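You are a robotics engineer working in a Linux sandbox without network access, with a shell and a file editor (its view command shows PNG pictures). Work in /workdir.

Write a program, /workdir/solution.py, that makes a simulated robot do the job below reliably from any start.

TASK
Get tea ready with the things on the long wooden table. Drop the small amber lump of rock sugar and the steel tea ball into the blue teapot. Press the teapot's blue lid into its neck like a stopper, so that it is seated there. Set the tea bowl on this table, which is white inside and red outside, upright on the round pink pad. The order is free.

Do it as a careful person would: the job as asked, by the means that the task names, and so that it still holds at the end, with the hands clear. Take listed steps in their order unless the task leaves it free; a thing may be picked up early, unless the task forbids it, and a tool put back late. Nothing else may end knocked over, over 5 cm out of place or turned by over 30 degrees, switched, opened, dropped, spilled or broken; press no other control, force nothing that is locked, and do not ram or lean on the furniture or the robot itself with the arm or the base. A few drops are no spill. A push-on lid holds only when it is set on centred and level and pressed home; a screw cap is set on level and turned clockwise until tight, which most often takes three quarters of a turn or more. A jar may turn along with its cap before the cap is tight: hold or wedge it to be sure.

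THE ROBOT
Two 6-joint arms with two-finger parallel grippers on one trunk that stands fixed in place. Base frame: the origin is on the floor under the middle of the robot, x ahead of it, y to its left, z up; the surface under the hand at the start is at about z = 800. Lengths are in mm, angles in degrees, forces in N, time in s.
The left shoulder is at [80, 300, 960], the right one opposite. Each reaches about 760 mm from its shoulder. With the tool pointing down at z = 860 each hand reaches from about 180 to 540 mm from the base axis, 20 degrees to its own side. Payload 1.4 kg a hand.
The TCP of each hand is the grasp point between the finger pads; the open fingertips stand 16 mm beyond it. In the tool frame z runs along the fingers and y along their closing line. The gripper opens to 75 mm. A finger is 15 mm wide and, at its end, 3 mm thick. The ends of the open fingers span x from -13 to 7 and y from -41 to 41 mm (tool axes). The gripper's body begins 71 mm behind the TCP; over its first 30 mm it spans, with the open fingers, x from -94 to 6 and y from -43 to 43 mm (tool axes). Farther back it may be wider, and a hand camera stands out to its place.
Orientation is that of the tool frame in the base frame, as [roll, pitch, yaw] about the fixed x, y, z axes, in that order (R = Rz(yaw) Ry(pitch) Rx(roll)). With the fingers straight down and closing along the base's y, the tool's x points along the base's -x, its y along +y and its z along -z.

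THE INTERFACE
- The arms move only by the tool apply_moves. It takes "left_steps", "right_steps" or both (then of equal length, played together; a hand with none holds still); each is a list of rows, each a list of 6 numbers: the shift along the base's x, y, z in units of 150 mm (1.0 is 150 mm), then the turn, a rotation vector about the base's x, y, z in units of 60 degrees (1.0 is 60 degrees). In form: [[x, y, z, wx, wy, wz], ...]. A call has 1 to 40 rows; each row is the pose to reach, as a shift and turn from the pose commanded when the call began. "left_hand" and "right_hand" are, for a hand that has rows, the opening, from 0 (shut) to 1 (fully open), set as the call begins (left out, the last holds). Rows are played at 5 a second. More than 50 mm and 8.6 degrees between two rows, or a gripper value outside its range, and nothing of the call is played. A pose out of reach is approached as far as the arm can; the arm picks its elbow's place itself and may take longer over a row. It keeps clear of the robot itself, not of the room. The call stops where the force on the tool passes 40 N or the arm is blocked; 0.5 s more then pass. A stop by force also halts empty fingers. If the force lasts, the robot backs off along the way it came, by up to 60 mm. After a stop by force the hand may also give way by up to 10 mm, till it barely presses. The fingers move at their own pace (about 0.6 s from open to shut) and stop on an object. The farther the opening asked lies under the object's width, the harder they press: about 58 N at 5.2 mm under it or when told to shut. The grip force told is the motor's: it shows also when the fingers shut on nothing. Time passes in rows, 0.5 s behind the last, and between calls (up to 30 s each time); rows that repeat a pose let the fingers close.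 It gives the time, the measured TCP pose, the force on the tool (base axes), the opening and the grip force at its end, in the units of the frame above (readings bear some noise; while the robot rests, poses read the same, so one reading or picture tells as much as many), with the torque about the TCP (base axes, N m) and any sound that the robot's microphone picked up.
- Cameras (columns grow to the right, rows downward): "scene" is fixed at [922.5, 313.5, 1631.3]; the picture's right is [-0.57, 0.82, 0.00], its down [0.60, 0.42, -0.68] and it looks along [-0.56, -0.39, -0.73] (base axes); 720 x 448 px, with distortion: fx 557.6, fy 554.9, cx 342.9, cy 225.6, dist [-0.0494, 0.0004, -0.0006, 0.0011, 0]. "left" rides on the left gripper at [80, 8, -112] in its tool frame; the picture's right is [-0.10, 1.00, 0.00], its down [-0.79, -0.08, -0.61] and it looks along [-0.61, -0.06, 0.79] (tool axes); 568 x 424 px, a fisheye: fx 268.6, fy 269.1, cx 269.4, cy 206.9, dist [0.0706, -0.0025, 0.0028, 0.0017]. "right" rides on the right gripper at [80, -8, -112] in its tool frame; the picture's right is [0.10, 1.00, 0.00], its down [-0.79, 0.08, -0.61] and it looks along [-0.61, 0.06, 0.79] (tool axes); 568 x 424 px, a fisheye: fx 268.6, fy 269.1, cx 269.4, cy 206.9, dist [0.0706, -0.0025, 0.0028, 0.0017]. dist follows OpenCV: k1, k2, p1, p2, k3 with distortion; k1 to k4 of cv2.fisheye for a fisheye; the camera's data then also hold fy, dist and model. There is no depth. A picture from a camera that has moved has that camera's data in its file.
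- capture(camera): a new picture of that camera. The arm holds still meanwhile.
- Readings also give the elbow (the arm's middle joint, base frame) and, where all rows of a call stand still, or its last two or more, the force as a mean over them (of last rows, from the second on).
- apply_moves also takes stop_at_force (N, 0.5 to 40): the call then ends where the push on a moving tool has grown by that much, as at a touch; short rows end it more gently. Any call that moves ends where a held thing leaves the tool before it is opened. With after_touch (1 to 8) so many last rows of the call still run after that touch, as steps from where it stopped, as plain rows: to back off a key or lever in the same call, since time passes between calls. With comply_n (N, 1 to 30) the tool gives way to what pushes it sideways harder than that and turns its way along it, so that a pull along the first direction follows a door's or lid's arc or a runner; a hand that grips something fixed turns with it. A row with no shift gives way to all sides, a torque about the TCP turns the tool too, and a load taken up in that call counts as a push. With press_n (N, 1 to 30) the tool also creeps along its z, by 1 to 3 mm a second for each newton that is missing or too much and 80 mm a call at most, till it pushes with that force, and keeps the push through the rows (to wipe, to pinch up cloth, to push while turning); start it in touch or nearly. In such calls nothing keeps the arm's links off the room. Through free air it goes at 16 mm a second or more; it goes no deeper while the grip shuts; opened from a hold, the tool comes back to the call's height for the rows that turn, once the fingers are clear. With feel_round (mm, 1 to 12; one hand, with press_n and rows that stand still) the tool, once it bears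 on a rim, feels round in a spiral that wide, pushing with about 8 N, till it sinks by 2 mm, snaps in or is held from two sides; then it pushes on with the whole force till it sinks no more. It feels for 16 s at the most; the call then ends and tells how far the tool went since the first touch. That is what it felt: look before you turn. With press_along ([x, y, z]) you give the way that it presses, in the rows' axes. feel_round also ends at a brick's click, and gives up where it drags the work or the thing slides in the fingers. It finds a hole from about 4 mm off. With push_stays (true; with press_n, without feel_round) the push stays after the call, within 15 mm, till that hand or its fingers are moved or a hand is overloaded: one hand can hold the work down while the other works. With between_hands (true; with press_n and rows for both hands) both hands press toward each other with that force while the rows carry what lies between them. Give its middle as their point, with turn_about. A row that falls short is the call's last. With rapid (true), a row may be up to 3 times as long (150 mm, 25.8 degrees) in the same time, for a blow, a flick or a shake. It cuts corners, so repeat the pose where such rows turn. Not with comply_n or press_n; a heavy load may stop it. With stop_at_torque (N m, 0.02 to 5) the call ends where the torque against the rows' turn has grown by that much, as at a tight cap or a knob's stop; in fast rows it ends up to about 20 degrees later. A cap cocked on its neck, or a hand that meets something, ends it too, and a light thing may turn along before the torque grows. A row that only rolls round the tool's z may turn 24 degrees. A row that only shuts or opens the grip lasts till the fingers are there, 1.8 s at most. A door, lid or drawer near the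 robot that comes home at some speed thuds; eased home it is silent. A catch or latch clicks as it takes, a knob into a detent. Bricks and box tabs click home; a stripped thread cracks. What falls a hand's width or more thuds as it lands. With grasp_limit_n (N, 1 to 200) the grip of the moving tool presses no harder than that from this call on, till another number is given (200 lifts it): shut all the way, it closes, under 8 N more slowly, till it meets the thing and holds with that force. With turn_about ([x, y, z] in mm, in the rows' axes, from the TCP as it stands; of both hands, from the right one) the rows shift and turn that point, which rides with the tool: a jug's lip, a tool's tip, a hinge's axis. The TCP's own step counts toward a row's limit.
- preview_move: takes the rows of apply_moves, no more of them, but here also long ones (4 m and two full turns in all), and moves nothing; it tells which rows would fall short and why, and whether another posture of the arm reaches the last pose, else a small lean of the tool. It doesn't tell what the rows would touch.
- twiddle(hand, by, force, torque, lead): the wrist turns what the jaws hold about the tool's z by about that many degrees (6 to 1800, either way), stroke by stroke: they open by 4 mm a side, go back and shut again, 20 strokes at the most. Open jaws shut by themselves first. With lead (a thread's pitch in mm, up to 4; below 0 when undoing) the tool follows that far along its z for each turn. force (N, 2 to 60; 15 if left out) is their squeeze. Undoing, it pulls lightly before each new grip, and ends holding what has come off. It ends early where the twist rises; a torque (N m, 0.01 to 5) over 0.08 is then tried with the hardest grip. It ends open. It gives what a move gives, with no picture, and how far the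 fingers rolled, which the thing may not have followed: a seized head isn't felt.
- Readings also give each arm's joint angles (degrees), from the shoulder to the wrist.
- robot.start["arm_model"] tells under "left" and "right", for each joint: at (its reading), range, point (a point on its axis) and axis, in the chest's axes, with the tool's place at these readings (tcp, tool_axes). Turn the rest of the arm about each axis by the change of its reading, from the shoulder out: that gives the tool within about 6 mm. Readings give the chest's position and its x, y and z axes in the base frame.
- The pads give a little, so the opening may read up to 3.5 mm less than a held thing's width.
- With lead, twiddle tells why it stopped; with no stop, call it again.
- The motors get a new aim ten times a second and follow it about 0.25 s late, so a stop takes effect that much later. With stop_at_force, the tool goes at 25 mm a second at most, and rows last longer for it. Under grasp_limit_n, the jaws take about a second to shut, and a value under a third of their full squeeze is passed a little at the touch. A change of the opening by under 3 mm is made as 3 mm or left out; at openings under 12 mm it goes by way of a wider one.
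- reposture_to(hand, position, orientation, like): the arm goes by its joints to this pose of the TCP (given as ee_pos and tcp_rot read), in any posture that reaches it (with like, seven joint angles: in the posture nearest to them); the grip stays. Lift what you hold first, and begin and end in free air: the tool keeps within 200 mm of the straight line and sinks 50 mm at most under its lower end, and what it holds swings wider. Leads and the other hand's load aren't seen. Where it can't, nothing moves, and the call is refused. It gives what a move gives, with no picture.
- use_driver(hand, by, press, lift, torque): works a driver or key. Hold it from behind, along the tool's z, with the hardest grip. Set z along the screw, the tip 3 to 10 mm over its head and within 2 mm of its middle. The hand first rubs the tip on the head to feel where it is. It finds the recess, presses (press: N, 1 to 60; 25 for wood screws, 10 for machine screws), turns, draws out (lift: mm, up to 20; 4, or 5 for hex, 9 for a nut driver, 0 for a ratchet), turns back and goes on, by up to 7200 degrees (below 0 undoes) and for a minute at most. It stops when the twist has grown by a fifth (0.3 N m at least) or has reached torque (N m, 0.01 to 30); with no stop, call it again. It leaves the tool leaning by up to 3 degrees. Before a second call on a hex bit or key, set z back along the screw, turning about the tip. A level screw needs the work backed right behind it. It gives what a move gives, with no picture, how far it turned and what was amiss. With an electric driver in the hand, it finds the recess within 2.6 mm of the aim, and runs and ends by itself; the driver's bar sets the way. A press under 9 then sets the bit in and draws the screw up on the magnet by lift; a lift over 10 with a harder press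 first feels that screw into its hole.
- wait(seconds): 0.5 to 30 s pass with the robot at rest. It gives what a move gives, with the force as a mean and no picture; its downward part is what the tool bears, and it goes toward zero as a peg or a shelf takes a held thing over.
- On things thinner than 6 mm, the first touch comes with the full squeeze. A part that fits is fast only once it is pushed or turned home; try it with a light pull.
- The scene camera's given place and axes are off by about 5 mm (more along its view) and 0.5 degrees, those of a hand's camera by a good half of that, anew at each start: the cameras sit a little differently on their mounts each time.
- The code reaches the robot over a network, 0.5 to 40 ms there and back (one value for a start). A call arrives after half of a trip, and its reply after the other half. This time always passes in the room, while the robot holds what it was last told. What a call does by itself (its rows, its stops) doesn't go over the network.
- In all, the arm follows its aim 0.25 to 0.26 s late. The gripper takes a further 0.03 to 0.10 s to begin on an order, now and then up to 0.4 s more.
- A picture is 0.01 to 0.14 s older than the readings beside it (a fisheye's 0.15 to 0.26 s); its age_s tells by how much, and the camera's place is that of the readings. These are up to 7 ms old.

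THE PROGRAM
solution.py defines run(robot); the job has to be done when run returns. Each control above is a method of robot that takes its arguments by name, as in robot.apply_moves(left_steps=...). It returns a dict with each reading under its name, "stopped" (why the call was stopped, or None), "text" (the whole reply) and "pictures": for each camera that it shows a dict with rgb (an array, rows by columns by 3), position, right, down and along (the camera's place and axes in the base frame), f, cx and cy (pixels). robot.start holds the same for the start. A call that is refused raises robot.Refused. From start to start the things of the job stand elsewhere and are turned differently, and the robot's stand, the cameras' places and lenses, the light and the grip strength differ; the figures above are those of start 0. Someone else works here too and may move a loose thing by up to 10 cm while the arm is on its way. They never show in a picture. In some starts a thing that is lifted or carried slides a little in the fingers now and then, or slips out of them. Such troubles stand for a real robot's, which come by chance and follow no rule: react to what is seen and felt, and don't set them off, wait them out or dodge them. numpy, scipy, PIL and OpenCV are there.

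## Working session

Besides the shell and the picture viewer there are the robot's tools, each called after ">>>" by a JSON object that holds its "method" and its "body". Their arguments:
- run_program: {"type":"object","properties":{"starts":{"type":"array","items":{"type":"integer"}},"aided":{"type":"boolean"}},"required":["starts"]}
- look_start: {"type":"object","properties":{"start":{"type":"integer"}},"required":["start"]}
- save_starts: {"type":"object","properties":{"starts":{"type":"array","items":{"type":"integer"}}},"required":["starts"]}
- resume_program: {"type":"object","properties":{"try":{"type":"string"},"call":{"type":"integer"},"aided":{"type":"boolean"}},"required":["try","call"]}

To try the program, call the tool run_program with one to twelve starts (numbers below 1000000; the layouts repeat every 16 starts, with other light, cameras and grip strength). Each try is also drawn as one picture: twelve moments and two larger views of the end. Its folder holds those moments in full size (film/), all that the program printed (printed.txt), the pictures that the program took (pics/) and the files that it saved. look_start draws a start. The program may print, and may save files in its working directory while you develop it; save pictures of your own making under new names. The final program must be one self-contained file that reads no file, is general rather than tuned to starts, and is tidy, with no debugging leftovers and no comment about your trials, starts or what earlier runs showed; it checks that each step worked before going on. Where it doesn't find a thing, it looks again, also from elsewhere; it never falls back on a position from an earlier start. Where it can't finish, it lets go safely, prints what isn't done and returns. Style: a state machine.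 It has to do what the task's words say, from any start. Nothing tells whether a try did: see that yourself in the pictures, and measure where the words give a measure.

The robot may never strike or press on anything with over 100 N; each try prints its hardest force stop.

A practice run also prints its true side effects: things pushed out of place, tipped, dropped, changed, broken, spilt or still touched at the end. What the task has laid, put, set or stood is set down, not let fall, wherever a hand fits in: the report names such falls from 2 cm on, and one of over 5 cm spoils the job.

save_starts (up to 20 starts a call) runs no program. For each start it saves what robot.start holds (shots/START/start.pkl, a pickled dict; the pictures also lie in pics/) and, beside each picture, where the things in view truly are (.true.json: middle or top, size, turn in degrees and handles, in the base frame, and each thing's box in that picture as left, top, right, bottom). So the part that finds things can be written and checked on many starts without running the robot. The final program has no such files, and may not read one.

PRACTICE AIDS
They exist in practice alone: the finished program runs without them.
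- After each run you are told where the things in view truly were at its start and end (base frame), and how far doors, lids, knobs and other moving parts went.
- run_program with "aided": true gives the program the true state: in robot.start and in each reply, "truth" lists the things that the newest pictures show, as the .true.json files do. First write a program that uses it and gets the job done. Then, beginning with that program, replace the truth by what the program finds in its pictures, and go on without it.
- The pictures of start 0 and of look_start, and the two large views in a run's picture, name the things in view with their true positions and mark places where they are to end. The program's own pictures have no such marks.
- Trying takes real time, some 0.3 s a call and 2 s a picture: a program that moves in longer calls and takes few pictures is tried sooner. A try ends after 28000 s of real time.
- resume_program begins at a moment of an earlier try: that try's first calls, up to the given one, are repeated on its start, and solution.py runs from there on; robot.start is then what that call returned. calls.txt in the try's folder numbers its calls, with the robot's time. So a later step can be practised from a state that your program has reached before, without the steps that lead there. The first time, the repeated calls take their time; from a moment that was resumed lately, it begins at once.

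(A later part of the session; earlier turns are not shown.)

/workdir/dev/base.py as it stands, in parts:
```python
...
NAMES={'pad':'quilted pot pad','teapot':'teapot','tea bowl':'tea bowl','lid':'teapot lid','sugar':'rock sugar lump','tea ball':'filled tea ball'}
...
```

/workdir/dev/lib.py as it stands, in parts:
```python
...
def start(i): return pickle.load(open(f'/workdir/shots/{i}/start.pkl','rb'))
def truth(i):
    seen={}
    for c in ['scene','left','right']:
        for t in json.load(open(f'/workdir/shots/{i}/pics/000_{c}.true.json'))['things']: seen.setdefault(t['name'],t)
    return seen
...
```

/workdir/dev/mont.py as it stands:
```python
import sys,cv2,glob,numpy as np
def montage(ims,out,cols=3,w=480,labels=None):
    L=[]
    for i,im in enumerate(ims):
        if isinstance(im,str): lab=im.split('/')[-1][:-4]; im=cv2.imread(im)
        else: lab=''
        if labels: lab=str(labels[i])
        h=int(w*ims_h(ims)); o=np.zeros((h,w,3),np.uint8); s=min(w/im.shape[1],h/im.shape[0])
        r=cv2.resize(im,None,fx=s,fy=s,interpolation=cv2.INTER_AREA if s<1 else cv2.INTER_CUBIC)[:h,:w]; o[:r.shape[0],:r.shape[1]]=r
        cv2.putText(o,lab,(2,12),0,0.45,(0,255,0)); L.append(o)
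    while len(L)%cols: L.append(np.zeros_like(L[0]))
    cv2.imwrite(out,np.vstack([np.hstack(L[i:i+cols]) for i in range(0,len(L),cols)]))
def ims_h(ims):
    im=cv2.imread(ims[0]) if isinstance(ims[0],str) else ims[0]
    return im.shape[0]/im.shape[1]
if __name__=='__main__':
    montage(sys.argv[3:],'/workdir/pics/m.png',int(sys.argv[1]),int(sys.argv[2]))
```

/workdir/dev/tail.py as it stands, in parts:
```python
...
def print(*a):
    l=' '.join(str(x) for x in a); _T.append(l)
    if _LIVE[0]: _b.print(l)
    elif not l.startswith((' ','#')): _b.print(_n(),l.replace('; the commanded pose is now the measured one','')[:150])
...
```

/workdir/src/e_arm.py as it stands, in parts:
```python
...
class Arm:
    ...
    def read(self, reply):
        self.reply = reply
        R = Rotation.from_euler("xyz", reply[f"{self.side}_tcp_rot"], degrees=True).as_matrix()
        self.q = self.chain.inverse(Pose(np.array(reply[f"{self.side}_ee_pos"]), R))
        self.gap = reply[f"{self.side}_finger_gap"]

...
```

```bash
cd /workdir && cat src/h_machine.py dev/tail.py
```

```text
# ---------------------------------------------------------------------------------------------
# The state machine
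# ---------------------------------------------------------------------------------------------

class TeaMaker:
    """Each state is a method that does one step, checks it, and returns the next state."""

    REST = ((300, 480, 1010), 35, 10)
    LOOKOUTS = (((350, 180, 1010), -20, 4), ((480, 200, 1020), -15, 18))
    MORE_LOOKOUTS = (((440, 440, 1000), 15, 8), ((560, 330, 1010), 0, 25), ((570, 60, 1020), -25, 25),
                     ((400, 0, 1010), -45, 0), ((310, 260, 1000), -10, -15))
    MOST_SETBACKS = 8

    def __init__(self, robot):
        self.robot = robot
        self.world = world = World(robot)
        self.todo = [world.ball, world.sugar, world.lid, world.bowl]
        self.given_up = []
        self.setbacks = Counter()
        self.arm = None

    def run(self):
        state = self.survey
        while state:
            try:
                state = state()
            except (Setback, self.robot.Refused) as setback:
                print(f"Setback: {setback}")
                self.setbacks[self.thing] += 1
                state = self.recover if self.setbacks[self.thing] < 2 * self.MOST_SETBACKS else None
        for thing in self.given_up + self.todo:
            print(f"Not done: the {thing.name} is not in its place.")

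    # Helpers

    @property
    def thing(self):
        return self.todo[0] if self.todo else None

    @property
    def target(self):
        return self.world.pad if self.thing is self.world.bowl else self.world.pot

    @property
    def deliver(self):
        return {self.world.lid: self.seat, self.world.bowl: self.set_down}.get(self.thing, self.drop)

    def travel(self, arm, goal, gap=None):
        arm.follow(route(self.world, arm, goal), 28 if arm.load else 40, gap)

    def travel_to(self, arm, station):
        point, azimuth, lean = station
        self.travel(arm, Pose(arm.mirror * point, facing(azimuth * arm.mirror[1], lean)), FULL_GAP)

    def find_again(self, thing, leeway=15):
        """Look for a thing near its last place.  Returns the hand's view and how far that place was off."""
        world, before = self.world, thing.pose
        view = world.look(self.arm)
        if not (world.locate(thing, [view], 130) or world.locate(thing, [view, world.overview()], 130)):
            thing.pose = None if thing is self.thing else before
            raise Setback(f"the {thing.name} is not where it was")
        shift = thing.pose.p - before.p
        if length(shift) > leeway:
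            raise Setback(f"the {thing.name} has moved")
        return view, shift

    def check_grip(self):
        if not self.arm.holds:
            raise Setback(f"the {self.thing.name} is not in the hand")

    def let_go(self, gap):
        self.arm.grip(gap)
        self.arm.load = None

    def tick_off(self):
        self.todo.remove(self.thing)
        return self.choose

    # States

    def survey(self):
        """Look over the table with both hands and the scene camera, and find everything."""
        world, shots = self.world, []
        for arm in world.arms:
            first = (View(self.robot.start["pictures"][arm.side]), arm, arm.q)
            arm.glide(arm.pose.shifted(70 * UP), 25, FULL_GAP)
            for station in self.LOOKOUTS:
                self.travel_to(arm, station)
                shots.append((world.capture(arm.side), arm, arm.q))
            shots.append(first)
            self.travel_to(arm, self.REST)
        scene = world.overview()
        views = world.calibrate(scene, shots)
        for thing in world.things:
            world.locate(thing, views[0:2] + views[3:5] + [scene])
        return self.choose

    def choose(self):
        """Draw back, see whether anything has moved, and go on with what is left."""
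        world = self.world
        if self.arm:
            self.travel_to(self.arm, self.REST)
            self.arm = None
        if not self.todo:
            return None
        if self.setbacks[self.thing] >= self.MOST_SETBACKS:
            self.given_up.append(self.thing)
            return self.tick_off()
        scene = world.overview()
        world.refresh(scene)
        for thing in (self.target, self.thing):
            if thing.pose is None and not world.locate(thing, [scene]):
                return self.search
        return self.fetch

    def search(self):
        """Look from more places for the next thing and for where it is to go."""
        world = self.world
        for self.arm in world.arms:
            views = []
            for station in self.LOOKOUTS + self.MORE_LOOKOUTS:
                self.travel_to(self.arm, station)
                views = views[-1:] + [world.look(self.arm)]
                if all([thing.pose is not None or world.locate(thing, views) for thing in (self.target, self.thing)]):
                    return self.choose
            self.travel_to(self.arm, self.REST)
        self.setbacks[self.thing] += self.MOST_SETBACKS // 2
        return self.choose

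    def fetch(self):
        """Go to the next thing, looking at it again and again on the way, and take it."""
        world, thing = self.world, self.thing
        arm, goal = plan_pick(world, thing, world.arms)
        self.arm, planned = arm, thing.pose
        self.travel(arm, goal.backed(80), opening(thing))
        for back in (40, 0, 0):
            view, shift = self.find_again(thing)
            if back and world.refresh(view, (thing,)):
                raise Setback("something has moved")
            if back and 20 < angle_between(thing.pose.R[:, 0], planned.R[:, 0]) < 160:
                raise Setback(f"the {thing.name} lies at another angle")
            goal = goal.shifted(shift)
            arm.settle(goal.backed(back), 4 if back else 1.5)
        arm.load, arm.held, thing.pose = thing, arm.pose.inverse() @ thing.pose, None
        arm.grip(0, grasp_limit_n=thing.squeeze)
        self.check_grip()
        arm.glide(arm.pose.shifted(35 * UP))
        self.check_grip()
        return self.deliver

    def drop(self):
        """Bring the load into the teapot's mouth and let it go."""
        world, arm, thing = self.world, self.arm, self.thing
        goal = plan_drop(world, arm, thing, arm.held)[1]
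        self.travel(arm, goal.backed(70).shifted(15 * UP))
        goal = goal.shifted(self.find_again(world.pot)[1])
        arm.glide(goal.shifted(25 * UP))
        arm.settle(goal, 2.5)
        self.find_again(world.pot, 8)
        self.check_grip()
        self.let_go(thing.width + 10)
        arm.glide(goal.shifted(25 * UP))
        arm.glide(goal.backed(70).shifted(15 * UP), gap=FULL_GAP)
        if world.locate(thing, [world.look(arm), world.overview()]):
            raise Setback(f"the {thing.name} lies beside the teapot")
        return self.tick_off()

    def seat(self):
        """Set the lid into the teapot's neck and press it home."""
        world, arm = self.world, self.arm
        goal = plan_seat(world, arm, arm.held)[1]
        self.travel(arm, goal.backed(60).shifted(15 * UP))
        for above in (28, 14, 14):
            view = self.find_again(world.pot)[0]
            world.measure_load(arm, view, [2, 2, 2, 4, 4, 0])
            goal = Pose(lid_seat(world), (arm.pose @ arm.held).levelled().R) @ arm.held.inverse()
            arm.settle(goal.shifted(above * UP), 1.0)
        arm.glide(goal.shifted(-2 * UP), 5)
        world.measure_load(arm, self.find_again(world.pot)[0], [2, 2, 2, 4, 4, 0])
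        arm.exert(-32 * UP)
        world.measure_load(arm, self.find_again(world.pot)[0], [2, 2, 2, 4, 4, 0])
        self.let_go(46)
        world.lid.pose = Pose(lid_seat(world), np.eye(3))
        arm.glide(arm.pose.backed(70))
        world.look(arm)
        return self.tick_off()

    def set_down(self):
        """Stand the bowl on the pad."""
        world, arm = self.world, self.arm
        world.measure_load(arm, world.look(arm), [3, 3, 3, 6, 6, 0])
        goal = plan_set_down(world, arm, arm.held)[1]
        self.travel(arm, goal.shifted(35 * UP))
        view = self.find_again(world.pad, 25)[0]
        world.measure_load(arm, view, [3, 3, 3, 6, 6, 0])
        arm.glide(goal.shifted(-2 * UP), 7)
        world.measure_load(arm, world.look(arm), [3, 3, 3, 6, 6, 0])
        world.bowl.pose = arm.pose @ arm.held
        self.let_go(34)
        arm.glide(arm.pose.backed(70))
        self.find_again(world.bowl)
        return self.tick_off()

    def recover(self):
        """Get clear of whatever is near the hand, then go on with the load or start anew."""
        arm = self.arm
        if arm is None:
            return self.choose
        if arm.holds:
            arm.glide(arm.pose.shifted(25 * UP))
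            return self.deliver
        if arm.load:
            self.let_go(opening(arm.load))
        arm.glide(arm.pose.backed(60))
        return self.choose


def run(robot):
    TeaMaker(robot).run()

# ---- dev only ----
import pickle as _pk, traceback as _tb, time as _time
np.set_printoptions(suppress=True,linewidth=200,precision=1)
import builtins as _b
_T=[]
def print(*a):
    l=' '.join(str(x) for x in a); _T.append(l)
    if _LIVE[0]: _b.print(l)
    elif not l.startswith((' ','#')): _b.print(_n(),l.replace('; the commanded pose is now the measured one','')[:150])
_LIVE=[False]
def _strip(o):
    o=dict(o)
    if 'pictures' in o: o['pictures']={c:{k:v for k,v in p.items() if k!='rgb'} for c,p in o['pictures'].items()}
    return o
class Rec:
    def __init__(s,robot):
        s.r=robot; s.log=[('start',{},_strip(robot.start))]; s.start=robot.start; s.Refused=robot.Refused
    def __getattr__(s,n):
        f=getattr(s.r,n)
        def g(**k):
            o=f(**k); s.log.append((n,k,_strip(o)))
            extra=[l[:260] for l in o.get('text','').split('\n') if l.strip() and not l.startswith(('left_','right_','time','chest')) and 'joints allow' not in l and not l.startswith('stopped in row')]
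            if n!='capture' and (o.get('stopped') or extra): print('  #%d'%(len(s.log)-1),'!!',o.get('stopped'),extra)
            return o
        return g
_R=[None]
def _n(): return '#%d'%(len(_R[0].log)-1)
def _wrap(cls,name,post=None,pre=None):
    if not hasattr(cls,name): return
    f=getattr(cls,name)
    def g(self,*a,**k):
        c=pre(self,*a,**k) if pre else None
        r=f(self,*a,**k)
        if post: post(self,r,c,*a,**k)
        return r
    g.__name__=name; setattr(cls,name,g)
for _s in ('survey','choose','fetch','drop','seat','set_down','recover','inspect','search','finish','give_up','press','relay','upright','reseat','put_back','confirm'):
    _wrap(TeaMaker,_s,pre=lambda self,*a,_s=_s,**k: print(_n(),'STATE',_s,[t.name for t in self.todo[:1]]))
_last={'c':[]}
_wrap(Thing,'search',post=lambda self,r,c,*a,**k: _last.update(peaks=r,c=[]))
_wrap(Thing,'fit',post=lambda self,r,c,*a,**k: _last.update(fit=r[1:]))
for _c in (Lump,Thing): _wrap(_c,'refine',post=lambda self,r,c,*a,**k: _last['c'].append(r))
def _loc(self,r,c,t,views,*a,**k):
    print('  ',_n(),'locate',t.name,len(views),r,t.pose.p if r else '',(t.pose.p-c.p) if r and c is not None else '',
          ' '.join('(%.2f %.2f %.1f%s)'%(p[1],f[1],f[2],'' if r and length(f[0].p-t.pose.p)<5 else ' @%d,%d'%tuple(f[0].p[:2])) for p,f in zip(_last['peaks'],_last['c']) if f[1]>.25 or not r))
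_wrap(World,'locate',pre=lambda self,t,*a,**k: t.pose,post=_loc)
_wrap(World,'measure_load',pre=lambda self,arm,*a,**k: arm.held,post=lambda self,r,c,arm,*a,**k: print('  ',_n(),'load',r,c.step_to(arm.held),'at',(arm.pose@arm.held).p,'tilt %.1f'%angle_between((arm.pose@arm.held).R[:,2],UP),'fit %.2f %.2f'%_last['fit']))
_wrap(Atlas,'add',pre=lambda self,v,l,q: l.true_pose(q)@l.mount,post=lambda self,r,c,v,l,q: print('  ',_n(),'look',r,c.step_to(v.pose)) if r<60 or length(c.step_to(v.pose)[:3])>3 else None)
_wrap(Arm,'grip',post=lambda self,r,c,g,**k: print('  ',_n(),'grip',self.side,g,'->',self.gap,self.reply[self.side+'_finger_force'],self.pose.p,'lean %.0f'%angle_between(self.pose.R[:,2],-UP)))
_wrap(Arm,'settle',post=lambda self,r,c,g,*a,**k: print('  ',_n(),'settled',self.pose.step_to(g)) if length(self.pose.step_to(g)[:3])>2 else None)
_wrap(Arm,'play',pre=lambda self,*a,**k:(self.pose,self.aim),post=lambda self,r,c,*a,**k: print('  ',_n(),'push',c[0].step_to(self.pose),'lag',self.aim-self.q,'F',self.reply[self.side+'_ft_force'],self.reply[self.side+'_torque']) if max(np.abs(self.aim-self.q).max(),np.abs(c[1]-self.chain.inverse(c[0])).max()-2.5)>2.5 else None)
def run(robot):
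    _LIVE[0]=type(robot).__name__=='Replay'; _R[0]=Rec(robot); _R.append(TeaMaker(_R[0]))
    try: _R[-1].run()
    finally:
        print('END calls',len(_R[0].log),'cpu %.0f'%_time.process_time())
        if type(robot).__name__!='Replay': _pk.dump(_R[0].log,open('log.pkl','wb')); open('trace.txt','w').write('\n'.join(_T)+'\n')
```

```bash
cd /workdir && cat dev/base.py dev/replay.py dev/t_plan.py dev/show.py; ls runs | tail -20; cat runs/017_*2*/trace.txt | head -90
```

```text
import sys,pickle,json,glob,time; sys.path.insert(0,'/workdir/dev')
for _f in sorted(glob.glob('/workdir/src/[a-z]_*.py')): exec(compile(open(_f).read(),_f,'exec'))
from mont import montage
from lib import start,truth
np.set_printoptions(suppress=True,linewidth=200,precision=2)
def rd(o,s): return Pose(np.array(o[s+'_ee_pos']),Rotation.from_euler('xyz',o[s+'_tcp_rot'],degrees=True).as_matrix())
def bgr(v,g=0.7): return (255*(v.rgb/255)**g).astype(np.uint8)[...,::-1].copy()

from replay import load_log
NAMES={'pad':'quilted pot pad','teapot':'teapot','tea bowl':'tea bowl','lid':'teapot lid','sugar':'rock sugar lump','tea ball':'filled tea ball'}
def cached(run):
    V=pickle.load(open(run+'/views.pkl','rb')); L=load_log(run); T={}
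    for i,(n,k,o) in enumerate(L):
        for c,p in o.get('pictures',{}).items(): T[p['file'].split('/')[-1]]={t['name']:t for t in o.get('truth',[])}
    for d in V: d['truth']=T[d['pic']['file'].split('/')[-1]]; d['run']=run.split('/')[-1]
    return V
def view_of(d):
    v=View(dict(d['pic'],rgb=cv2.imread(d['pic']['file'])[...,::-1])); v.pose=Pose(*d['pose']); sh=v.clear.shape
    v.clear=np.float32(np.unpackbits(d['clear'])[:sh[0]*sh[1]].reshape(sh)); v.past_hand=np.float32(np.unpackbits(d['past'])[:sh[0]*sh[1]].reshape(sh)); return v
def world_of(d):
    w=World.__new__(World); w.things=tea_things(); w.pad,w.pot,w.bowl,w.lid,w.sugar,w.ball=w.things
    for t in w.things: t.pose=Pose(*d['things'][t.name]) if t.name in d['things'] else None
    w.by={t.name:t for t in w.things}; return w
def draw(v,thing,pose,im=None,col=(0,255,0),Z=1):
    im=cv2.resize(bgr(v),None,fx=Z,fy=Z,interpolation=cv2.INTER_CUBIC) if im is None else im
    for o in thing.outlines:
        P=o.points(pose,v.pose.p,60)
        for u,s in zip(v.project(P),np.broadcast_to(o.shown(pose,v.pose.p,P),60)):
            if s: cv2.circle(im,tuple(np.round((u+.5)*Z-.5).astype(int)),1 if Z>1 else 0,col,-1)
    return im
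def crop(im,v,p,half,Z=1):
    u=(v.project(p)*Z).astype(int); h=int(half/v.pixel_size(p)*Z); return cv2.getRectSubPix(im,(2*h,2*h),tuple(map(float,u)))
# replays a logged run offline with the present src (or the run's own solution.py with own=True)
import sys,os,glob,pickle,cv2,numpy as np
class Stop(BaseException): pass
def load_log(run):
    L=pickle.load(open(run+'/log.pkl','rb')); pics=[f for f in sorted(glob.glob(run+'/pics/*.png'),key=lambda f:int(os.path.basename(f).split('_')[0])) if not os.path.basename(f).startswith('000')]
    for c,p in L[0][2]['pictures'].items(): p['file']=f'{run}/pics/000_{c}.png'
    it=iter(pics)
    for n,k,o in L[1:]:
        for c,p in o.get('pictures',{}).items(): p['file']=next(it)
    return L
def with_rgb(o):
    o=dict(o); o['pictures']={c:dict(p,rgb=cv2.imread(p['file'])[...,::-1].copy()) for c,p in o.get('pictures',{}).items()}; return o
class Replay:
    replay=1
    class Refused(Exception): pass
    def __init__(s,run,until=None): s.L=load_log(run); s.i=0; s.start=with_rgb(s.L[0][2]); s.until=until or len(s.L)-1
    def __getattr__(s,n):
        def g(**k):
            if s.i>=s.until: raise Stop()
            s.i+=1
            if s.L[s.i][0]!=n or s.L[s.i][1].get('camera')!=k.get('camera'): print('DIVERGED at',s.i,n,s.L[s.i][0]); raise Stop()
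            return with_rgb(s.L[s.i][2])
        return g
def replay(run,until=None,own=False,quiet=False,patch=None):
    G={'__name__':'sol'}
    files=[run+'/solution.py'] if own else sorted(glob.glob('/workdir/src/[a-z]_*.py'))+['/workdir/dev/tail.py']
    for f in files: exec(compile(open(f).read(),f,'exec'),G)
    if quiet: G['print']=lambda *a,**k:None
    if patch: patch(G)
    try: G['run'](Replay(run,until))
    except Stop: pass
    return G,G['_R'][-1]
if __name__=='__main__':
    replay(sys.argv[1],int(sys.argv[2]) if len(sys.argv)>2 else None)
exec(open('/workdir/dev/base.py').read())
NAMES=['quilted pot pad','teapot','tea bowl','teapot lid','rock sugar lump','filled tea ball']
class Fake:
    def __init__(s,st): s.start=st
def desc(arm,pose):
    q=arm.chain.inverse(pose); return 'lean %2.0f yaw %3.0f roll %4.0f slack %2.0f'%(angle_between(pose.R[:,2],-UP),q[4],q[5],arm.chain.slack(q))
for i in map(int,sys.argv[1:]):
    w=World(Fake(start(i))); T=truth(i)
    for k in range(i+16,76,16): T={**truth(k),**T}
    for th,n in zip(w.things,NAMES): th.pose=Pose(standing_at(T[n]['centre']).p,about(2,T[n].get('yaw',0)))
    for th in (w.ball,w.sugar,w.lid,w.bowl):
        t0=time.time()
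        try: arm,pose=plan_pick(w,th,w.arms)
        except Setback as e: print(i,e); continue
        held=pose.inverse()@th.pose
        c,p2=plan_set_down(w,arm,held) if th is w.bowl else plan_seat(w,arm,held) if th is w.lid else plan_drop(w,arm,th,held)
        end=(p2@held).place([0,0,th.outlines[0].height if th in (w.ball,w.sugar) else 0])
        print(i,'%-8s'%th.name,arm.side[0],desc(arm,pose),'room %3.0f'%w.clearance(arm,pose[None],opening(th),(th,))[0],'| cost %.1f'%c,desc(arm,p2),(end-(w.pad if th is w.bowl else w.pot).pose.p).round(0),'off %.0f'%angle_between(pose.R[:,1],th.pose.R[:,1]) if th is w.sugar else '','%.1fs'%(time.time()-t0),flush=True)
        if th is w.lid: th.pose=Pose(lid_seat(w),np.eye(3))
        elif th is not w.bowl: th.pose=None
# show.py cols width run:call ... -> pics/m.png
import sys,os; sys.path.insert(0,'/workdir/dev')
from replay import *
from mont import montage
ims=[];labs=[];C={}
for a in sys.argv[3:]:
    r,cs=a.split(':'); r=glob.glob('/workdir/runs/'+r)[0]; L=C.setdefault(r,None) or load_log(r); C[r]=L
    for c in cs.split(','):
        i=int(c)
        while L[i][0]!='capture': i-=1
        im=cv2.imread(list(L[i][2]['pictures'].values())[0]['file']); ims.append((255*(im/255.)**.75).astype(np.uint8)); labs.append(r.split('/')[-1]+' #%d'%i)
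if os.path.exists('/workdir/pics/m.png'): os.remove('/workdir/pics/m.png')
montage(ims,'/workdir/pics/m.png',int(sys.argv[1]),int(sys.argv[2]),labs)
012_start18
012_start20
012_start22
012_start23
012_start26
012_start28
012_start31
012_start41
012_start43
013_start3
014_start3
015_start3
016_start1
016_start3
017_start0
017_start2
017_start4
017_start5
017_start6
017_start7
#0 STATE survey ['tea ball']
   #13 look 302 [ 1.7  0.8 -3.  -1.4  0.5 -0.9]
   #13 look 537 [-3.1  0.2 -4.8  2.7  0.  -2.7]
   #13 locate pad 5 True [ 739.5 -215.   798.7]  (0.81 0.64 2.5)
   #13 locate teapot 5 True [ 468.9 -168.7  800. ]  (0.41 0.46 7.8)
   #13 locate tea bowl 5 True [321.1 -94.6 799.8]  (0.83 0.91 3.0) (0.50 0.26 1.4 @279,-299)
   #13 locate lid 5 True [ 573.6 -445.5  801.1]  (0.81 0.67 3.4)
   #13 locate sugar 5 True [440.9  72.8 799.7]  (0.73 0.89 5.0)
   #13 locate tea ball 5 True [295.4  78.6 799.5]  (0.48 0.64 3.0)
#13 STATE choose ['tea ball']
#14 STATE fetch ['tea ball']
   #16 look 414 [-1.8 -0.4 -4.2 -1.   0.  -0.2]
   #16 locate tea ball 1 True [295.3  79.2 800.3] [-0.1  0.6  0.9] (0.61 0.53 1.0)
   #18 locate tea ball 1 True [294.3  79.  800.9] [-1.  -0.2  0.6] (0.66 0.53 1.0)
   #21 locate tea ball 1 True [293.8  80.6 801.1] [-0.5  1.6  0.3] (0.64 0.52 1.0)
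   #24 grip right 0 -> 38.9 16.1 [293.3  79.3 825.1] lean 8
#25 STATE drop ['tea ball']
   #27 locate teapot 1 True [ 468.9 -166.4  799.2] [-0.   2.4 -0.8] (0.36 0.57 2.5)
   #30 locate teapot 1 True [ 468.2 -166.6  800.6] [-0.7 -0.2  1.5] (0.52 0.51 1.7)
  #31 !! None ['heard: thud']
   #31 grip right 52 -> 51.9 0.0 [ 467.7 -169.3  924.5] lean 20
   #35 locate tea ball 2 False   
#35 STATE choose ['sugar']
#37 STATE fetch ['sugar']
   #39 locate sugar 1 True [441.   75.6 800.1] [0.1 2.8 0.4] (0.81 0.78 1.0)
   #41 locate sugar 1 True [441.1  74.9 800.4] [ 0.2 -0.7  0.3] (0.83 0.80 1.0)
   #46 settled [ 1.1  1.3  1.4  0.2 -0.5 -0. ]
   #47 locate sugar 1 True [441.4  74.5 800.6] [ 0.3 -0.4  0.3] (0.83 0.77 1.0)
   #51 grip right 0 -> 17.2 6.2 [441.5  72.7 822.5] lean 22
#52 STATE drop ['sugar']
   #54 locate teapot 1 True [ 469.2 -166.4  799.8] [ 1.   0.2 -0.9] (0.35 0.57 2.4)
   #57 locate teapot 1 True [ 468.7 -166.7  800.7] [-0.5 -0.4  1. ] (0.48 0.57 2.0)
   #58 grip right 29 -> 29.1 0.0 [ 469.5 -168.2  921.1] lean 20
   #62 locate sugar 2 False   
#62 STATE choose ['lid']
#64 STATE fetch ['lid']
   #66 locate lid 1 True [ 575.3 -443.9  799.7] [ 1.7  1.6 -1.4] (0.75 0.58 1.0)
   #67 settled [ 0.5 -0.6 -2.5 -0.1  0.2  0.1]
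   #68 locate lid 1 True [ 576.7 -443.9  799.4] [ 1.4 -0.1 -0.4] (0.72 0.67 1.0)
   #70 locate lid 1 True [ 574.  -442.8  800.5] [-2.7  1.1  1.1] (0.66 0.40 0.9)
   #75 grip right 0 -> 20.9 55.1 [ 570.  -441.5  846. ] lean 22
#76 STATE seat ['lid']
   #78 locate teapot 1 True [ 469.1 -166.3  800.3] [ 0.4  0.5 -0.5] (0.45 0.53 1.6) (0.54 0.67 0.5 @510,-147) (0.54 0.41 0.4 @536,-84)
   #78 load True [-0.7  0.5  0.3 -0.2 -3.   0.1] at [ 446.3 -172.8  978.7] tilt 3.0 fit 0.75 0.85
   #81 locate teapot 1 True [ 505.8 -147.   799.9] [36.7 19.3 -0.4] (0.60 0.52 0.5)
Setback: the teapot has moved
#81 STATE recover ['lid']
#82 STATE seat ['lid']
   #84 locate teapot 1 True [ 469.4 -166.   800.4] [-36.4 -19.    0.5] (0.39 0.59 1.6)
Setback: the teapot has moved
#84 STATE recover ['lid']
  #85 !! None ['right hand out of reach, approached as far as the arm can: row 2 (row 2: joint 4 at its end (1 is at the shoulder); short by 6.0 mm and 0.0 degrees)']
Setback: the right arm has stopped: out of reach
#85 STATE recover ['lid']
  #86 !! None ['right hand out of reach, approached as far as the arm can: row 2 (row 2: joint 4 at its end (1 is at the shoulder); short by 12.0 mm and 0.0 degrees)']
Setback: the right arm has stopped: out of reach
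#86 STATE recover ['lid']
  #87 !! None ['right hand out of reach, approached as far as the arm can: row 2 (row 2: joint 4 at its end (1 is at the shoulder); short by 11.0 mm and 0.0 degrees)']
Setback: the right arm has stopped: out of reach
#87 STATE recover ['lid']
  #88 !! None ['right hand out of reach, approached as far as the arm can: row 2 (row 2: joint 4 at its end (1 is at the shoulder); short by 11.0 mm and 0.0 degrees)']
Setback: the right arm has stopped: out of reach
#88 STATE recover ['lid']
  #89 !! None ['right hand out of reach, approached as far as the arm can: row 2 (row 2: joint 4 at its end (1 is at the shoulder); short by 10.0 mm and 0.0 degrees)']
Setback: the right arm has stopped: out of reach
#89 STATE recover ['lid']
  #90 !! None ['right hand out of reach, approached as far as the arm can: row 2 (row 2: joint 4 at its end (1 is at the shoulder); short by 12.0 mm and 0.0 degrees)']
Setback: the right arm has stopped: out of reach
#90 STATE recover ['lid']
  #91 !! None ['right hand out of reach, approached as far as the arm can: row 2 (row 2: joint 4 at its end (1 is at the shoulder); short by 11.0 mm and 0.0 degrees)']
Setback: the right arm has stopped: out of reach
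#91 STATE recover ['lid']
  #92 !! None ['right hand out of reach, approached as far as the arm can: row 2 (row 2: joint 4 at its end (1 is at the shoulder); short by 11.0 mm and 0.0 degrees)']
Setback: the right arm has stopped: out of reach
#92 STATE recover ['lid']
  #93 !! None ['right hand out of reach, approached as far as the arm can: row 2 (row 2: joint 4 at its end (1 is at the shoulder); short by 10.0 mm and 0.0 degrees)']
Setback: the right arm has stopped: out of reach
#93 STATE recover ['lid']
  #94 !! None ['right hand out of reach, approached as far as the arm can: row 2 (row 2: joint 4 at its end (1 is at the shoulder); short by 12.0 mm and 0.0 degrees)']
Setback: the right arm has stopped: out of reach
#94 STATE recover ['lid']
  #95 !! None ['right hand out of reach, approached as far as the arm can: row 2 (row 2: joint 4 at its end (1 is at the shoulder); short by 12.0 mm and 0.0 degrees)']
Setback: the right arm has stopped: out of reach
#95 STATE recover ['lid']
  #96 !! None ['right hand out of reach, approached as far as the arm can: row 2 (row 2: joint 4 at its end (1 is at the shoulder); short by 11.0 mm and 0.0 degrees)']
Setback: the right arm has stopped: out of reach
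#96 STATE recover ['lid']
  #97 !! None ['right hand out of reach, approached as far as the arm can: row 2 (row 2: joint 4 at its end (1 is at the shoulder); short by 11.0 mm and 0.0 degrees)']
Setback: the right arm has stopped: out of reach
#97 STATE recover ['lid']
```

View /workdir/start0/pics/000_scene.png

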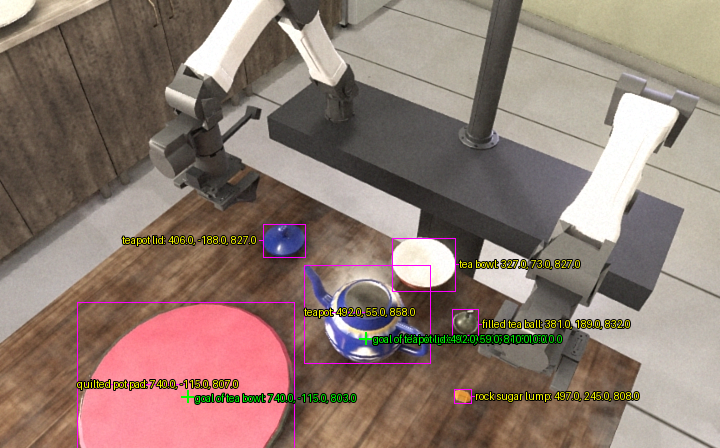

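```bash
cd /workdir && cat > /tmp/l.py <<'E'
exec(open('/workdir/dev/base.py').read())
for i in range(16):
    T=truth(i)
    for k in range(i+16,76,16): T={**truth(k),**T}
    print(i,' '.join('%s(%d,%d,%d)'%(n.split()[-1][:4],T[n]['centre'][0],T[n]['centre'][1],T[n].get('yaw',0)) for n in ['quilted pot pad','teapot','tea bowl','teapot lid','rock sugar lump','filled tea ball'] if n in T), [n for n in T if n not in NAMES.values()])
print(truth(0))
print(start(0)['arm_model']['left'])
E
python3 /tmp/l.py; for i in 0 16 32 48; do python3 - <<E
exec(open('/workdir/dev/base.py').read())
T=truth($i); s=start($i); print(s['chest position'],[(n[:8],T[n]['centre']) for n in T])
E
done
```

```text
0 pad(740,-115,0) teap(492,55,-89) bowl(327,73,141) lid(406,-188,71) lump(497,245,-77) ball(381,189,103) []
1 pad(740,-115,0) teap(470,-130,90) bowl(337,-71,-90) lid(489,-327,50) lump(526,119,-22) ball(427,188,170) []
2 pad(740,-215,0) teap(466,-118,-96) bowl(318,-95,86) lid(571,-446,-96) lump(438,73,68) ball(292,78,172) []
3 pad(690,-15,0) teap(446,46,89) bowl(290,90,90) lid(451,-220,-122) lump(587,213,61) ball(477,294,-102) []
4 pad(790,-265,0) teap(520,-254,90) bowl(390,-258,90) lid(416,-463,-119) lump(656,36,118) ball(424,-67,21) []
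5 pad(690,-65,0) teap(420,29,90) bowl(269,-73,171) lid(445,-259,44) lump(477,270,-93) ball(399,262,36) []
6 pad(690,35,0) teap(435,153,96) bowl(290,125,90) lid(400,-214,36) lump(595,346,-85) ball(478,320,-176) []
7 pad(690,35,0) teap(420,193,90) bowl(276,150,2) lid(437,-163,58) lump(382,350,149) ball(367,425,-147) []
8 pad(740,85,0) teap(470,75,90) bowl(328,91,100) lid(446,-112,163) lump(559,279,-59) ball(453,267,100) []
9 pad(690,135,0) teap(420,69,90) bowl(280,99,89) lid(490,-155,136) lump(476,378,57) ball(276,220,-25) []
10 pad(690,-15,0) teap(436,133,93) bowl(272,82,-1) lid(427,-192,-131) lump(577,429,-85) ball(435,441,-58) []
11 pad(690,-15,0) teap(420,95,90) bowl(267,78,80) lid(455,-95,0) lump(411,401,82) ball(407,293,-11) []
12 pad(790,235,0) teap(520,187,90) bowl(390,183,90) lid(415,12,178) lump(529,464,42) ball(496,347,-109) []
13 pad(740,-115,0) teap(482,-121,87) bowl(318,-164,-78) lid(517,-410,29) lump(508,69,-145) ball(350,-33,117) []
14 pad(740,85,0) teap(481,79,-88) bowl(315,53,-3) lid(465,-172,-143) lump(631,336,-141) ball(330,190,-114) []
15 pad(690,35,0) teap(420,122,90) bowl(278,140,179) lid(442,-137,-80) lump(358,361,-19) ball(465,361,49) []
{'rock sugar lump': {'name': 'rock sugar lump', 'centre': [497.0, 245.0, 808.0], 'size': [26.0, 19.0, 16.0], 'yaw': -77.0, 'tilt': 0, 'foot_top_z': [800.0, 816.0], 'box': [454, 389, 471, 403]}, 'teapot': {'name': 'teapot', 'centre': [492.0, 55.0, 858.0], 'size': [239.0, 131.0, 116.0], 'yaw': -89.0, 'tilt': 0, 'foot_top_z': [800.0, 916.0], 'box': [304, 265, 430, 363]}, 'filled tea ball': {'name': 'filled tea ball', 'centre': [381.0, 189.0, 832.0], 'size': [40.0, 40.0, 64.0], 'yaw': 103.0, 'tilt': 0, 'foot_top_z': [800.0, 864.0], 'box': [452, 309, 478, 335]}, 'teapot lid': {'name': 'teapot lid', 'centre': [406.0, -188.0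, 827.0], 'size': [82.0, 82.0, 54.0], 'yaw': 71.0, 'tilt': 0, 'foot_top_z': [800.0, 854.0], 'box': [263, 224, 305, 257]}, 'tea bowl': {'name': 'tea bowl', 'centre': [327.0, 73.0, 827.0], 'size': [114.0, 108.0, 53.0], 'yaw': 141.0, 'tilt': 0, 'foot_top_z': [800.0, 853.0], 'box': [392, 238, 455, 291]}, 'quilted pot pad': {'name': 'quilted pot pad', 'centre': [740.0, -115.0, 807.0], 'corners': [[572.0, -93.0, 808.0], [697.0, -276.0, 808.0], [908.0, -137.0, 808.0], [783.0, 46.0, 808.0]], 'top_z': 816.0, 'box': [77, 302, 294, 466]}}
{'at': [-0.3, 26.62, 0.0, 93.11, 60.0, 90.34, -0.32], 'range': [[-148.0, 173.0], [-88.0, 118.0], [0.0, 0.0], [2.0, 175.0], [-88.0, 88.0], [2.0, 178.0], [-118.0, 118.0]], 'point': [[60.0, 300.0, -40.9], [80.0, 300.1, 0.0], [80.0, 300.1, 0.0], [198.3, 300.7, 236.0], [440.8, 302.0, 166.6], [480.7, 302.2, 92.8], [441.3, 302.2, 57.3]], 'axis': [[0.0, 0.0, -1.0], [-0.0053, 1.0, 0.0], [0.0, 0.0, 0.0], [-0.0053, 1.0, 0.0], [-0.0053, 1.0, 0.0], [1.0, 0.0053, 0.0048], [-0.0048, -0.0059, 1.0]], 'slides': [False, False, False, False, False, False, False], 'tcp': [398.0, 303.0, -73.9], 'tool_axes': [[-1.0, 0.0003, -0.0048], [0.0003, 1.0, 0.0059], [0.0048, 0.0059, -1.0]]}
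[0.1, 0.2, 959.9] [('rock sug', [497.0, 245.0, 808.0]), ('teapot', [492.0, 55.0, 858.0]), ('filled t', [381.0, 189.0, 832.0]), ('teapot l', [406.0, -188.0, 827.0]), ('tea bowl', [327.0, 73.0, 827.0]), ('quilted ', [740.0, -115.0, 807.0])]
[0.2, 0.0, 960.2] [('rock sug', [497.0, 245.0, 808.0]), ('teapot', [492.0, 55.0, 858.0]), ('filled t', [381.0, 189.0, 832.0]), ('teapot l', [406.0, -188.0, 827.0]), ('tea bowl', [327.0, 73.0, 827.0]), ('quilted ', [740.0, -115.0, 807.0])]
[0.1, 0.1, 960.0] [('rock sug', [497.0, 245.0, 808.0]), ('teapot', [492.0, 55.0, 858.0]), ('filled t', [381.0, 189.0, 832.0]), ('teapot l', [406.0, -188.0, 827.0]), ('tea bowl', [327.0, 73.0, 827.0]), ('quilted ', [740.0, -115.0, 807.0])]
[-0.0, 0.1, 960.0] [('rock sug', [497.0, 245.0, 808.0]), ('teapot', [492.0, 55.0, 858.0]), ('filled t', [381.0, 189.0, 832.0]), ('teapot l', [406.0, -188.0, 827.0]), ('tea bowl', [327.0, 73.0, 827.0]), ('quilted ', [740.0, -115.0, 807.0])]
```

```bash
cd /workdir && for r in runs/016_* runs/017_start{0,4,5,6,7}; do echo $r; grep -n -A14 "STATE seat" $r/trace.txt | tail -60 | grep -E "push|load|!!|Setback|grip" | tail -8 | cut -c1-230; done; sed -n '/STATE seat/,$p' runs/017_start6/trace.txt | cut -c1-250 | head -50
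```

```text
runs/016_start1
runs/016_start3
runs/017_start0
113-   #125 load True [-0.7 -0.1 -0.6  0.2  0.1 -0.1] at [459.1  72.9 959. ] tilt 3.0 fit 0.83 0.88
115-   #130 load True [ 0.2  0.1 -0.3 -0.3  0.   0.2] at [487.8  55.7 933. ] tilt 0.4 fit 0.70 0.88
117-   #132 load True [ 0.   0.  -0.1 -0.  -0.1  0. ] at [489.2  57.1 918.4] tilt 0.4 fit 0.81 0.88
119-   #134 load True [-0.1  0.  -0.1  0.   0.2 -0. ] at [490.   56.7 907.2] tilt 0.3 fit 0.70 0.88
120-   #135 push [ -6.9   1.7 -15.8   0.9   2.5  -0.5] lag [ 0.1  9.4  6.9 14.9 -0.4  0.1] F [0.7, -1.5, 27.1] [-0.05, -0.1, 0.0]
121-   #136 push [ 6.4 -1.3 14.1 -1.4 -2.5  0.4] lag [ 0.1 -0.3 -0.3 -0.1 -0.   0.3] F [-2.0, 0.8, -0.9] [-0.04, -0.06, 0.02]
123-   #137 load True [-1.7 -0.1  1.   0.3 -2.1 -0.1] at [491.3  55.8 905.5] tilt 2.8 fit 0.60 0.87
124-   #138 grip left 46 -> 46.4 0.1 [488.2  57.4 948.9] lean 31
runs/017_start4
63-   #86 load True [-2.6  0.5 -1.   0.2 -2.8 -0.1] at [ 495.  -258.9  976.7] tilt 2.9 fit 0.78 0.83
66-   #92 load True [-0.   0.1 -0.1 -0.1 -0.1  0. ] at [ 518.8 -258.2  928.7] tilt 0.4 fit 0.76 0.83
68-   #95 load True [-0.2 -0.1  0.3 -0.1 -0.1  0. ] at [ 519.  -259.6  918.2] tilt 0.3 fit 0.72 0.83
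70-   #97 load True [-0.7  0.2  0.6  0.1 -0.1 -0. ] at [ 521.9 -259.6  905.4] tilt 1.0 fit 0.61 0.82
71-   #98 push [ -5.6   0.1 -13.1  -0.1   2.4   0. ] lag [-0.1  8.5  5.9  6.9  0.2 -0.2] F [-2.9, 0.0, 25.5] [0.06, -0.31, -0.02]
72-   #99 push [ 4.9 -0.2 11.9  0.1 -2.3 -0. ] lag [-0.1 -0.4 -0.5  0.3  0.5 -0.4] F [-0.6, 0.2, -3.2] [0.08, -0.04, -0.03]
74-   #100 load True [-2.1  0.   0.3  0.1  1.4 -0. ] at [ 523.1 -260.   904.6] tilt 0.6 fit 0.50 0.80
75-   #101 grip right 46 -> 45.8 0.1 [ 516.7 -261.3  949. ] lean 20
runs/017_start5
43-   #69 load True [-1.2  0.2 -0.3 -0.4 -2.4  0.2] at [398.4   8.2 977.5] tilt 2.6 fit 0.74 0.83
45-   #75 load True [ 0.   0.9 -0.5 -0.9 -0.   0.3] at [412.   24.5 929.8] tilt 1.1 fit 0.62 0.83
47-   #78 load True [-0.1  0.4  0.1 -0.2 -0.2  0.1] at [413.8  23.9 917.6] tilt 0.5 fit 0.74 0.83
49-   #85 load True [-1.8  0.1  0.5  0.   2.9 -0.1] at [415.6  27.  907.1] tilt 2.4 fit 0.50 0.83
50-   #86 push [ -5.7  -2.4 -15.   -1.4   2.7   0.2] lag [0.1 9.2 6.4 9.4 0.  0.2] F [1.4, 2.5, 26.5] [-0.01, 0.07, 0.03]
51-   #87 push [ 4.7  1.3 14.3  1.4 -2.6 -0.2] lag [-0.  -0.2 -0.5  0.1 -0.1 -0.1] F [0.3, 0.0, -1.5] [0.03, -0.04, 0.02]
53-   #88 load True [-1.6 -0.2  0.9 -0.1 -2.1  0.1] at [415.9  27.2 905.7] tilt 0.3 fit 0.48 0.83
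54-   #89 grip right 46 -> 46.4 0.1 [411.4  22.8 949.8] lean 20
runs/017_start6
63-  #92 !! None ['stops so far: 1']
64-  #93 !! None ['stops so far: 1']
65-  #94 !! None ['stops so far: 1']
66-   #94 push [ 0.2  0.4  0.1 -0.2  0.1 -0.1] lag [-0.  -1.4 -1.6 -2.1 -0.3  0.2] F [-0.8, -0.9, -2.3] [-0.02, 0.05, 0.09]
67-  #95 !! None ['stops so far: 1']
68-   #95 push [ 2.3 -1.5  4.4 -0.4 -1.1  0. ] lag [-0.  -1.1 -1.4 -1.7 -0.2  0. ] F [-0.5, 0.6, -1.7] [0.04, -0.05, 0.01]
71-   #96 load True [-0.1  0.   0.1  0.1 -0.1 -0.1] at [430.3 150.1 935.5] tilt 1.0 fit 0.81 0.88
72-  #97 !! None ['stops so far: 1']
runs/017_start7
104-   #85 push [ 33.7  -8.6 -41.1   0.7   2.5   0.3] lag [ 0.1  0.4 -0.9 -0.  -0.   0.3] F [-5.4, -0.2, -3.7] [0.01, -0.07, 0.07]
105-   #86 push [ 1.9 -0.4  3.3  0.  -0.4 -0.4] lag [-0.  -0.2 -0.8  0.1 -0.1  0.1] F [-3.2, 0.7, -3.6] [-0.03, 0.02, 0.01]
106-   #87 push [ 0.5 -0.9  1.9 -0.  -0.2  0. ] lag [-0.  -0.5 -0.6 -0.  -0.1 -0.1] F [-1.2, -0.1, -2.3] [-0.03, -0.03, -0.03]
108-   #88 load True [ 0.1  0.  -0.2  0.1 -0.  -0.1] at [425.6 186.8 932.4] tilt 0.1 fit 0.75 0.87
109-   #89 push [ -0.5  -0.5 -13.3  -0.1  -0.2  -0.1] lag [-0.2 -0.  -0.2 -0.2 -0.3 -0.2] F [2.5, 0.2, 1.5] [0.02, 0.09, -0.02]
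111-   #90 load True [-0.1 -0.1  0.1  0.1 -0.1 -0. ] at [425.4 186.8 918.7] tilt 0.4 fit 0.71 0.87
112-   #91 push [  1.7  -2.1 -12.2   0.2  -0.3  -0.1] lag [-0.1  0.5  0.5 -0.4 -0.2 -0.3] F [-0.4, 1.0, 3.1] [-0.06, 0.06, -0.04]
114-   #92 load True [-0.2  0.1 -0.1 -0.1 -0.1  0.1] at [427.6 185.1 907.3] tilt 0.7 fit 0.65 0.87
#70 STATE seat ['lid']
   #72 locate teapot 1 True [427.  150.3 800.4] [-1.2  1.8 -0.2] (0.64 0.57 1.2) (0.64 0.33 0.5 @487,115)
   #72 load True [-1.6  1.   0.5 -0.4 -2.   0.3] at [393.7 166.  965.8] tilt 1.6 fit 0.89 0.92
   #75 locate teapot 1 True [426.5 150.5 800.4] [-0.4  0.2  0.1] (0.41 0.47 1.2) (0.57 0.31 0.5 @483,125)
   #75 load True [-0.1 -0.3 -0.4  0.6 -0.4 -0.4] at [426.6 152.1 932.4] tilt 0.6 fit 0.89 0.90
   #81 locate teapot 1 True [426.5 150.4 800.1] [-0.  -0.1 -0.3] (0.50 0.49 0.8)
   #81 load True [ 0.5 -0.3 -0.7 -0.1  0.2  0. ] at [424.6 149.9 917.5] tilt 0.5 fit 0.72 0.88
   #86 locate teapot 1 True [426.3 150.6 800.7] [-0.3  0.2  0.6] (0.47 0.52 0.8)
   #86 load True [ 0.1  0.1 -0.5 -0.1  0.3  0.1] at [427.9 149.3 907.5] tilt 0.7 fit 0.79 0.88
  #87 !! stopped in row 15 (left hand): the arm was blocked; the commanded pose is now the measured one ['stops so far: 1']
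Setback: the left arm has stopped: stopped in row 15 (left hand): the arm was blocked; the commanded pose is now the measured one
#87 STATE recover ['lid']
  #88 !! None ['stops so far: 1']
#88 STATE seat ['lid']
  #89 !! None ['stops so far: 1']
   #90 locate teapot 1 True [427.2 149.7 800. ] [ 0.9 -0.8 -0.7] (0.65 0.49 1.1) (0.63 0.52 0.5 @486,115)
   #90 load True [-1.2  0.   1.4  0.1 -1.7 -0. ] at [389.1 164.6 961.7] tilt 0.5 fit 0.75 0.88
  #91 !! None ['stops so far: 1']
  #92 !! None ['stops so far: 1']
  #93 !! None ['stops so far: 1']
  #94 !! None ['stops so far: 1']
   #94 push [ 0.2  0.4  0.1 -0.2  0.1 -0.1] lag [-0.  -1.4 -1.6 -2.1 -0.3  0.2] F [-0.8, -0.9, -2.3] [-0.02, 0.05, 0.09]
  #95 !! None ['stops so far: 1']
   #95 push [ 2.3 -1.5  4.4 -0.4 -1.1  0. ] lag [-0.  -1.1 -1.4 -1.7 -0.2  0. ] F [-0.5, 0.6, -1.7] [0.04, -0.05, 0.01]
   #95 settled [-1.7  0.5 -3.4  0.2  0.8  0. ]
   #96 locate teapot 1 True [426.7 150.1 800.6] [-0.5  0.3  0.6] (0.41 0.57 1.3) (0.55 0.29 0.6 @475,120)
   #96 load True [-0.1  0.   0.1  0.1 -0.1 -0.1] at [430.3 150.1 935.5] tilt 1.0 fit 0.81 0.88
  #97 !! None ['stops so far: 1']
  #98 !! None ['stops so far: 1']
   #98 push [-0.1  1.3 -4.  -0.1  0.4  0.2] lag [ 0.3 -0.2 -1.2 -1.5 -0.1 -0.1] F [0.5, 0.3, 1.0] [0.04, 0.05, -0.04]
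  #99 !! None ['stops so far: 1']
  #100 !! None ['stops so far: 1']
   #101 locate teapot 1 True [426.7 150.1 800.5] [ 0.   0.  -0.1] (0.51 0.55 0.8) (0.63 0.30 0.5 @488,126)
   #101 load True [ 0.2 -0.1 -0.2 -0.1  0.1  0.1] at [426.5 149.2 918.8] tilt 0.1 fit 0.81 0.88
  #102 !! None ['stops so far: 1']
   #103 locate teapot 1 True [427.1 149.9 800.7] [ 0.4 -0.1  0.2] (0.50 0.51 0.8)
   #103 load True [-0.1 -0.1 -0.1 -0.1  0.2  0.1] at [429.1 148.2 907.2] tilt 0.7 fit 0.75 0.88
  #104 !! None ['stops so far: 1']
   #104 push [ -8.5  -0.1 -14.7   0.6   3.2  -0.6] lag [ 0.2  6.8  6.6 18.5 -1.2  0. ] F [-6.1, 2.7, 28.8] [-0.07, -0.17, -0.03]
  #105 !! None ['stops so far: 1']
   #105 push [ 7.9  0.5 13.6 -0.6 -2.5  0.4] lag [ 0.1 -0.3 -0.3 -2.1 -0.6 -0. ] F [-5.0, 2.4, 0.2] [-0.03, -0.09, 0.05]
   #106 locate teapot 1 True [427.1 150.1 800.5] [ 0.   0.2 -0.3] (0.53 0.55 0.8) (0.59 0.30 0.5 @495,123)
   #106 load True [-1.   0.2  0.5  0.2 -1.8 -0.1] at [429.1 148.5 906.5] tilt 2.0 fit 0.47 0.88
  #107 !! None ['stops so far: 1']
   #107 push [ 2.2 -0.6 -0.9 -0.  -0.4  0.1] lag [ 0.1 -0.5 -0.4 -1.3 -0.4  0. ] F [-0.7, 0.2, 2.9] [-0.03, 0.05, -0.01]
   #107 grip left 46 -> 45.9 0.1 [427.9 149.7 949.5] lean 35
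  #108 !! None ['stops so far: 1']
#109 STATE choose ['tea bowl']
  #110 !! None ['stops so far: 1']
#111 STATE fetch ['tea bowl']grep: runs/016_start1/trace.txt: No such file or directory
grep: runs/016_start3/trace.txt: No such file or directory
```

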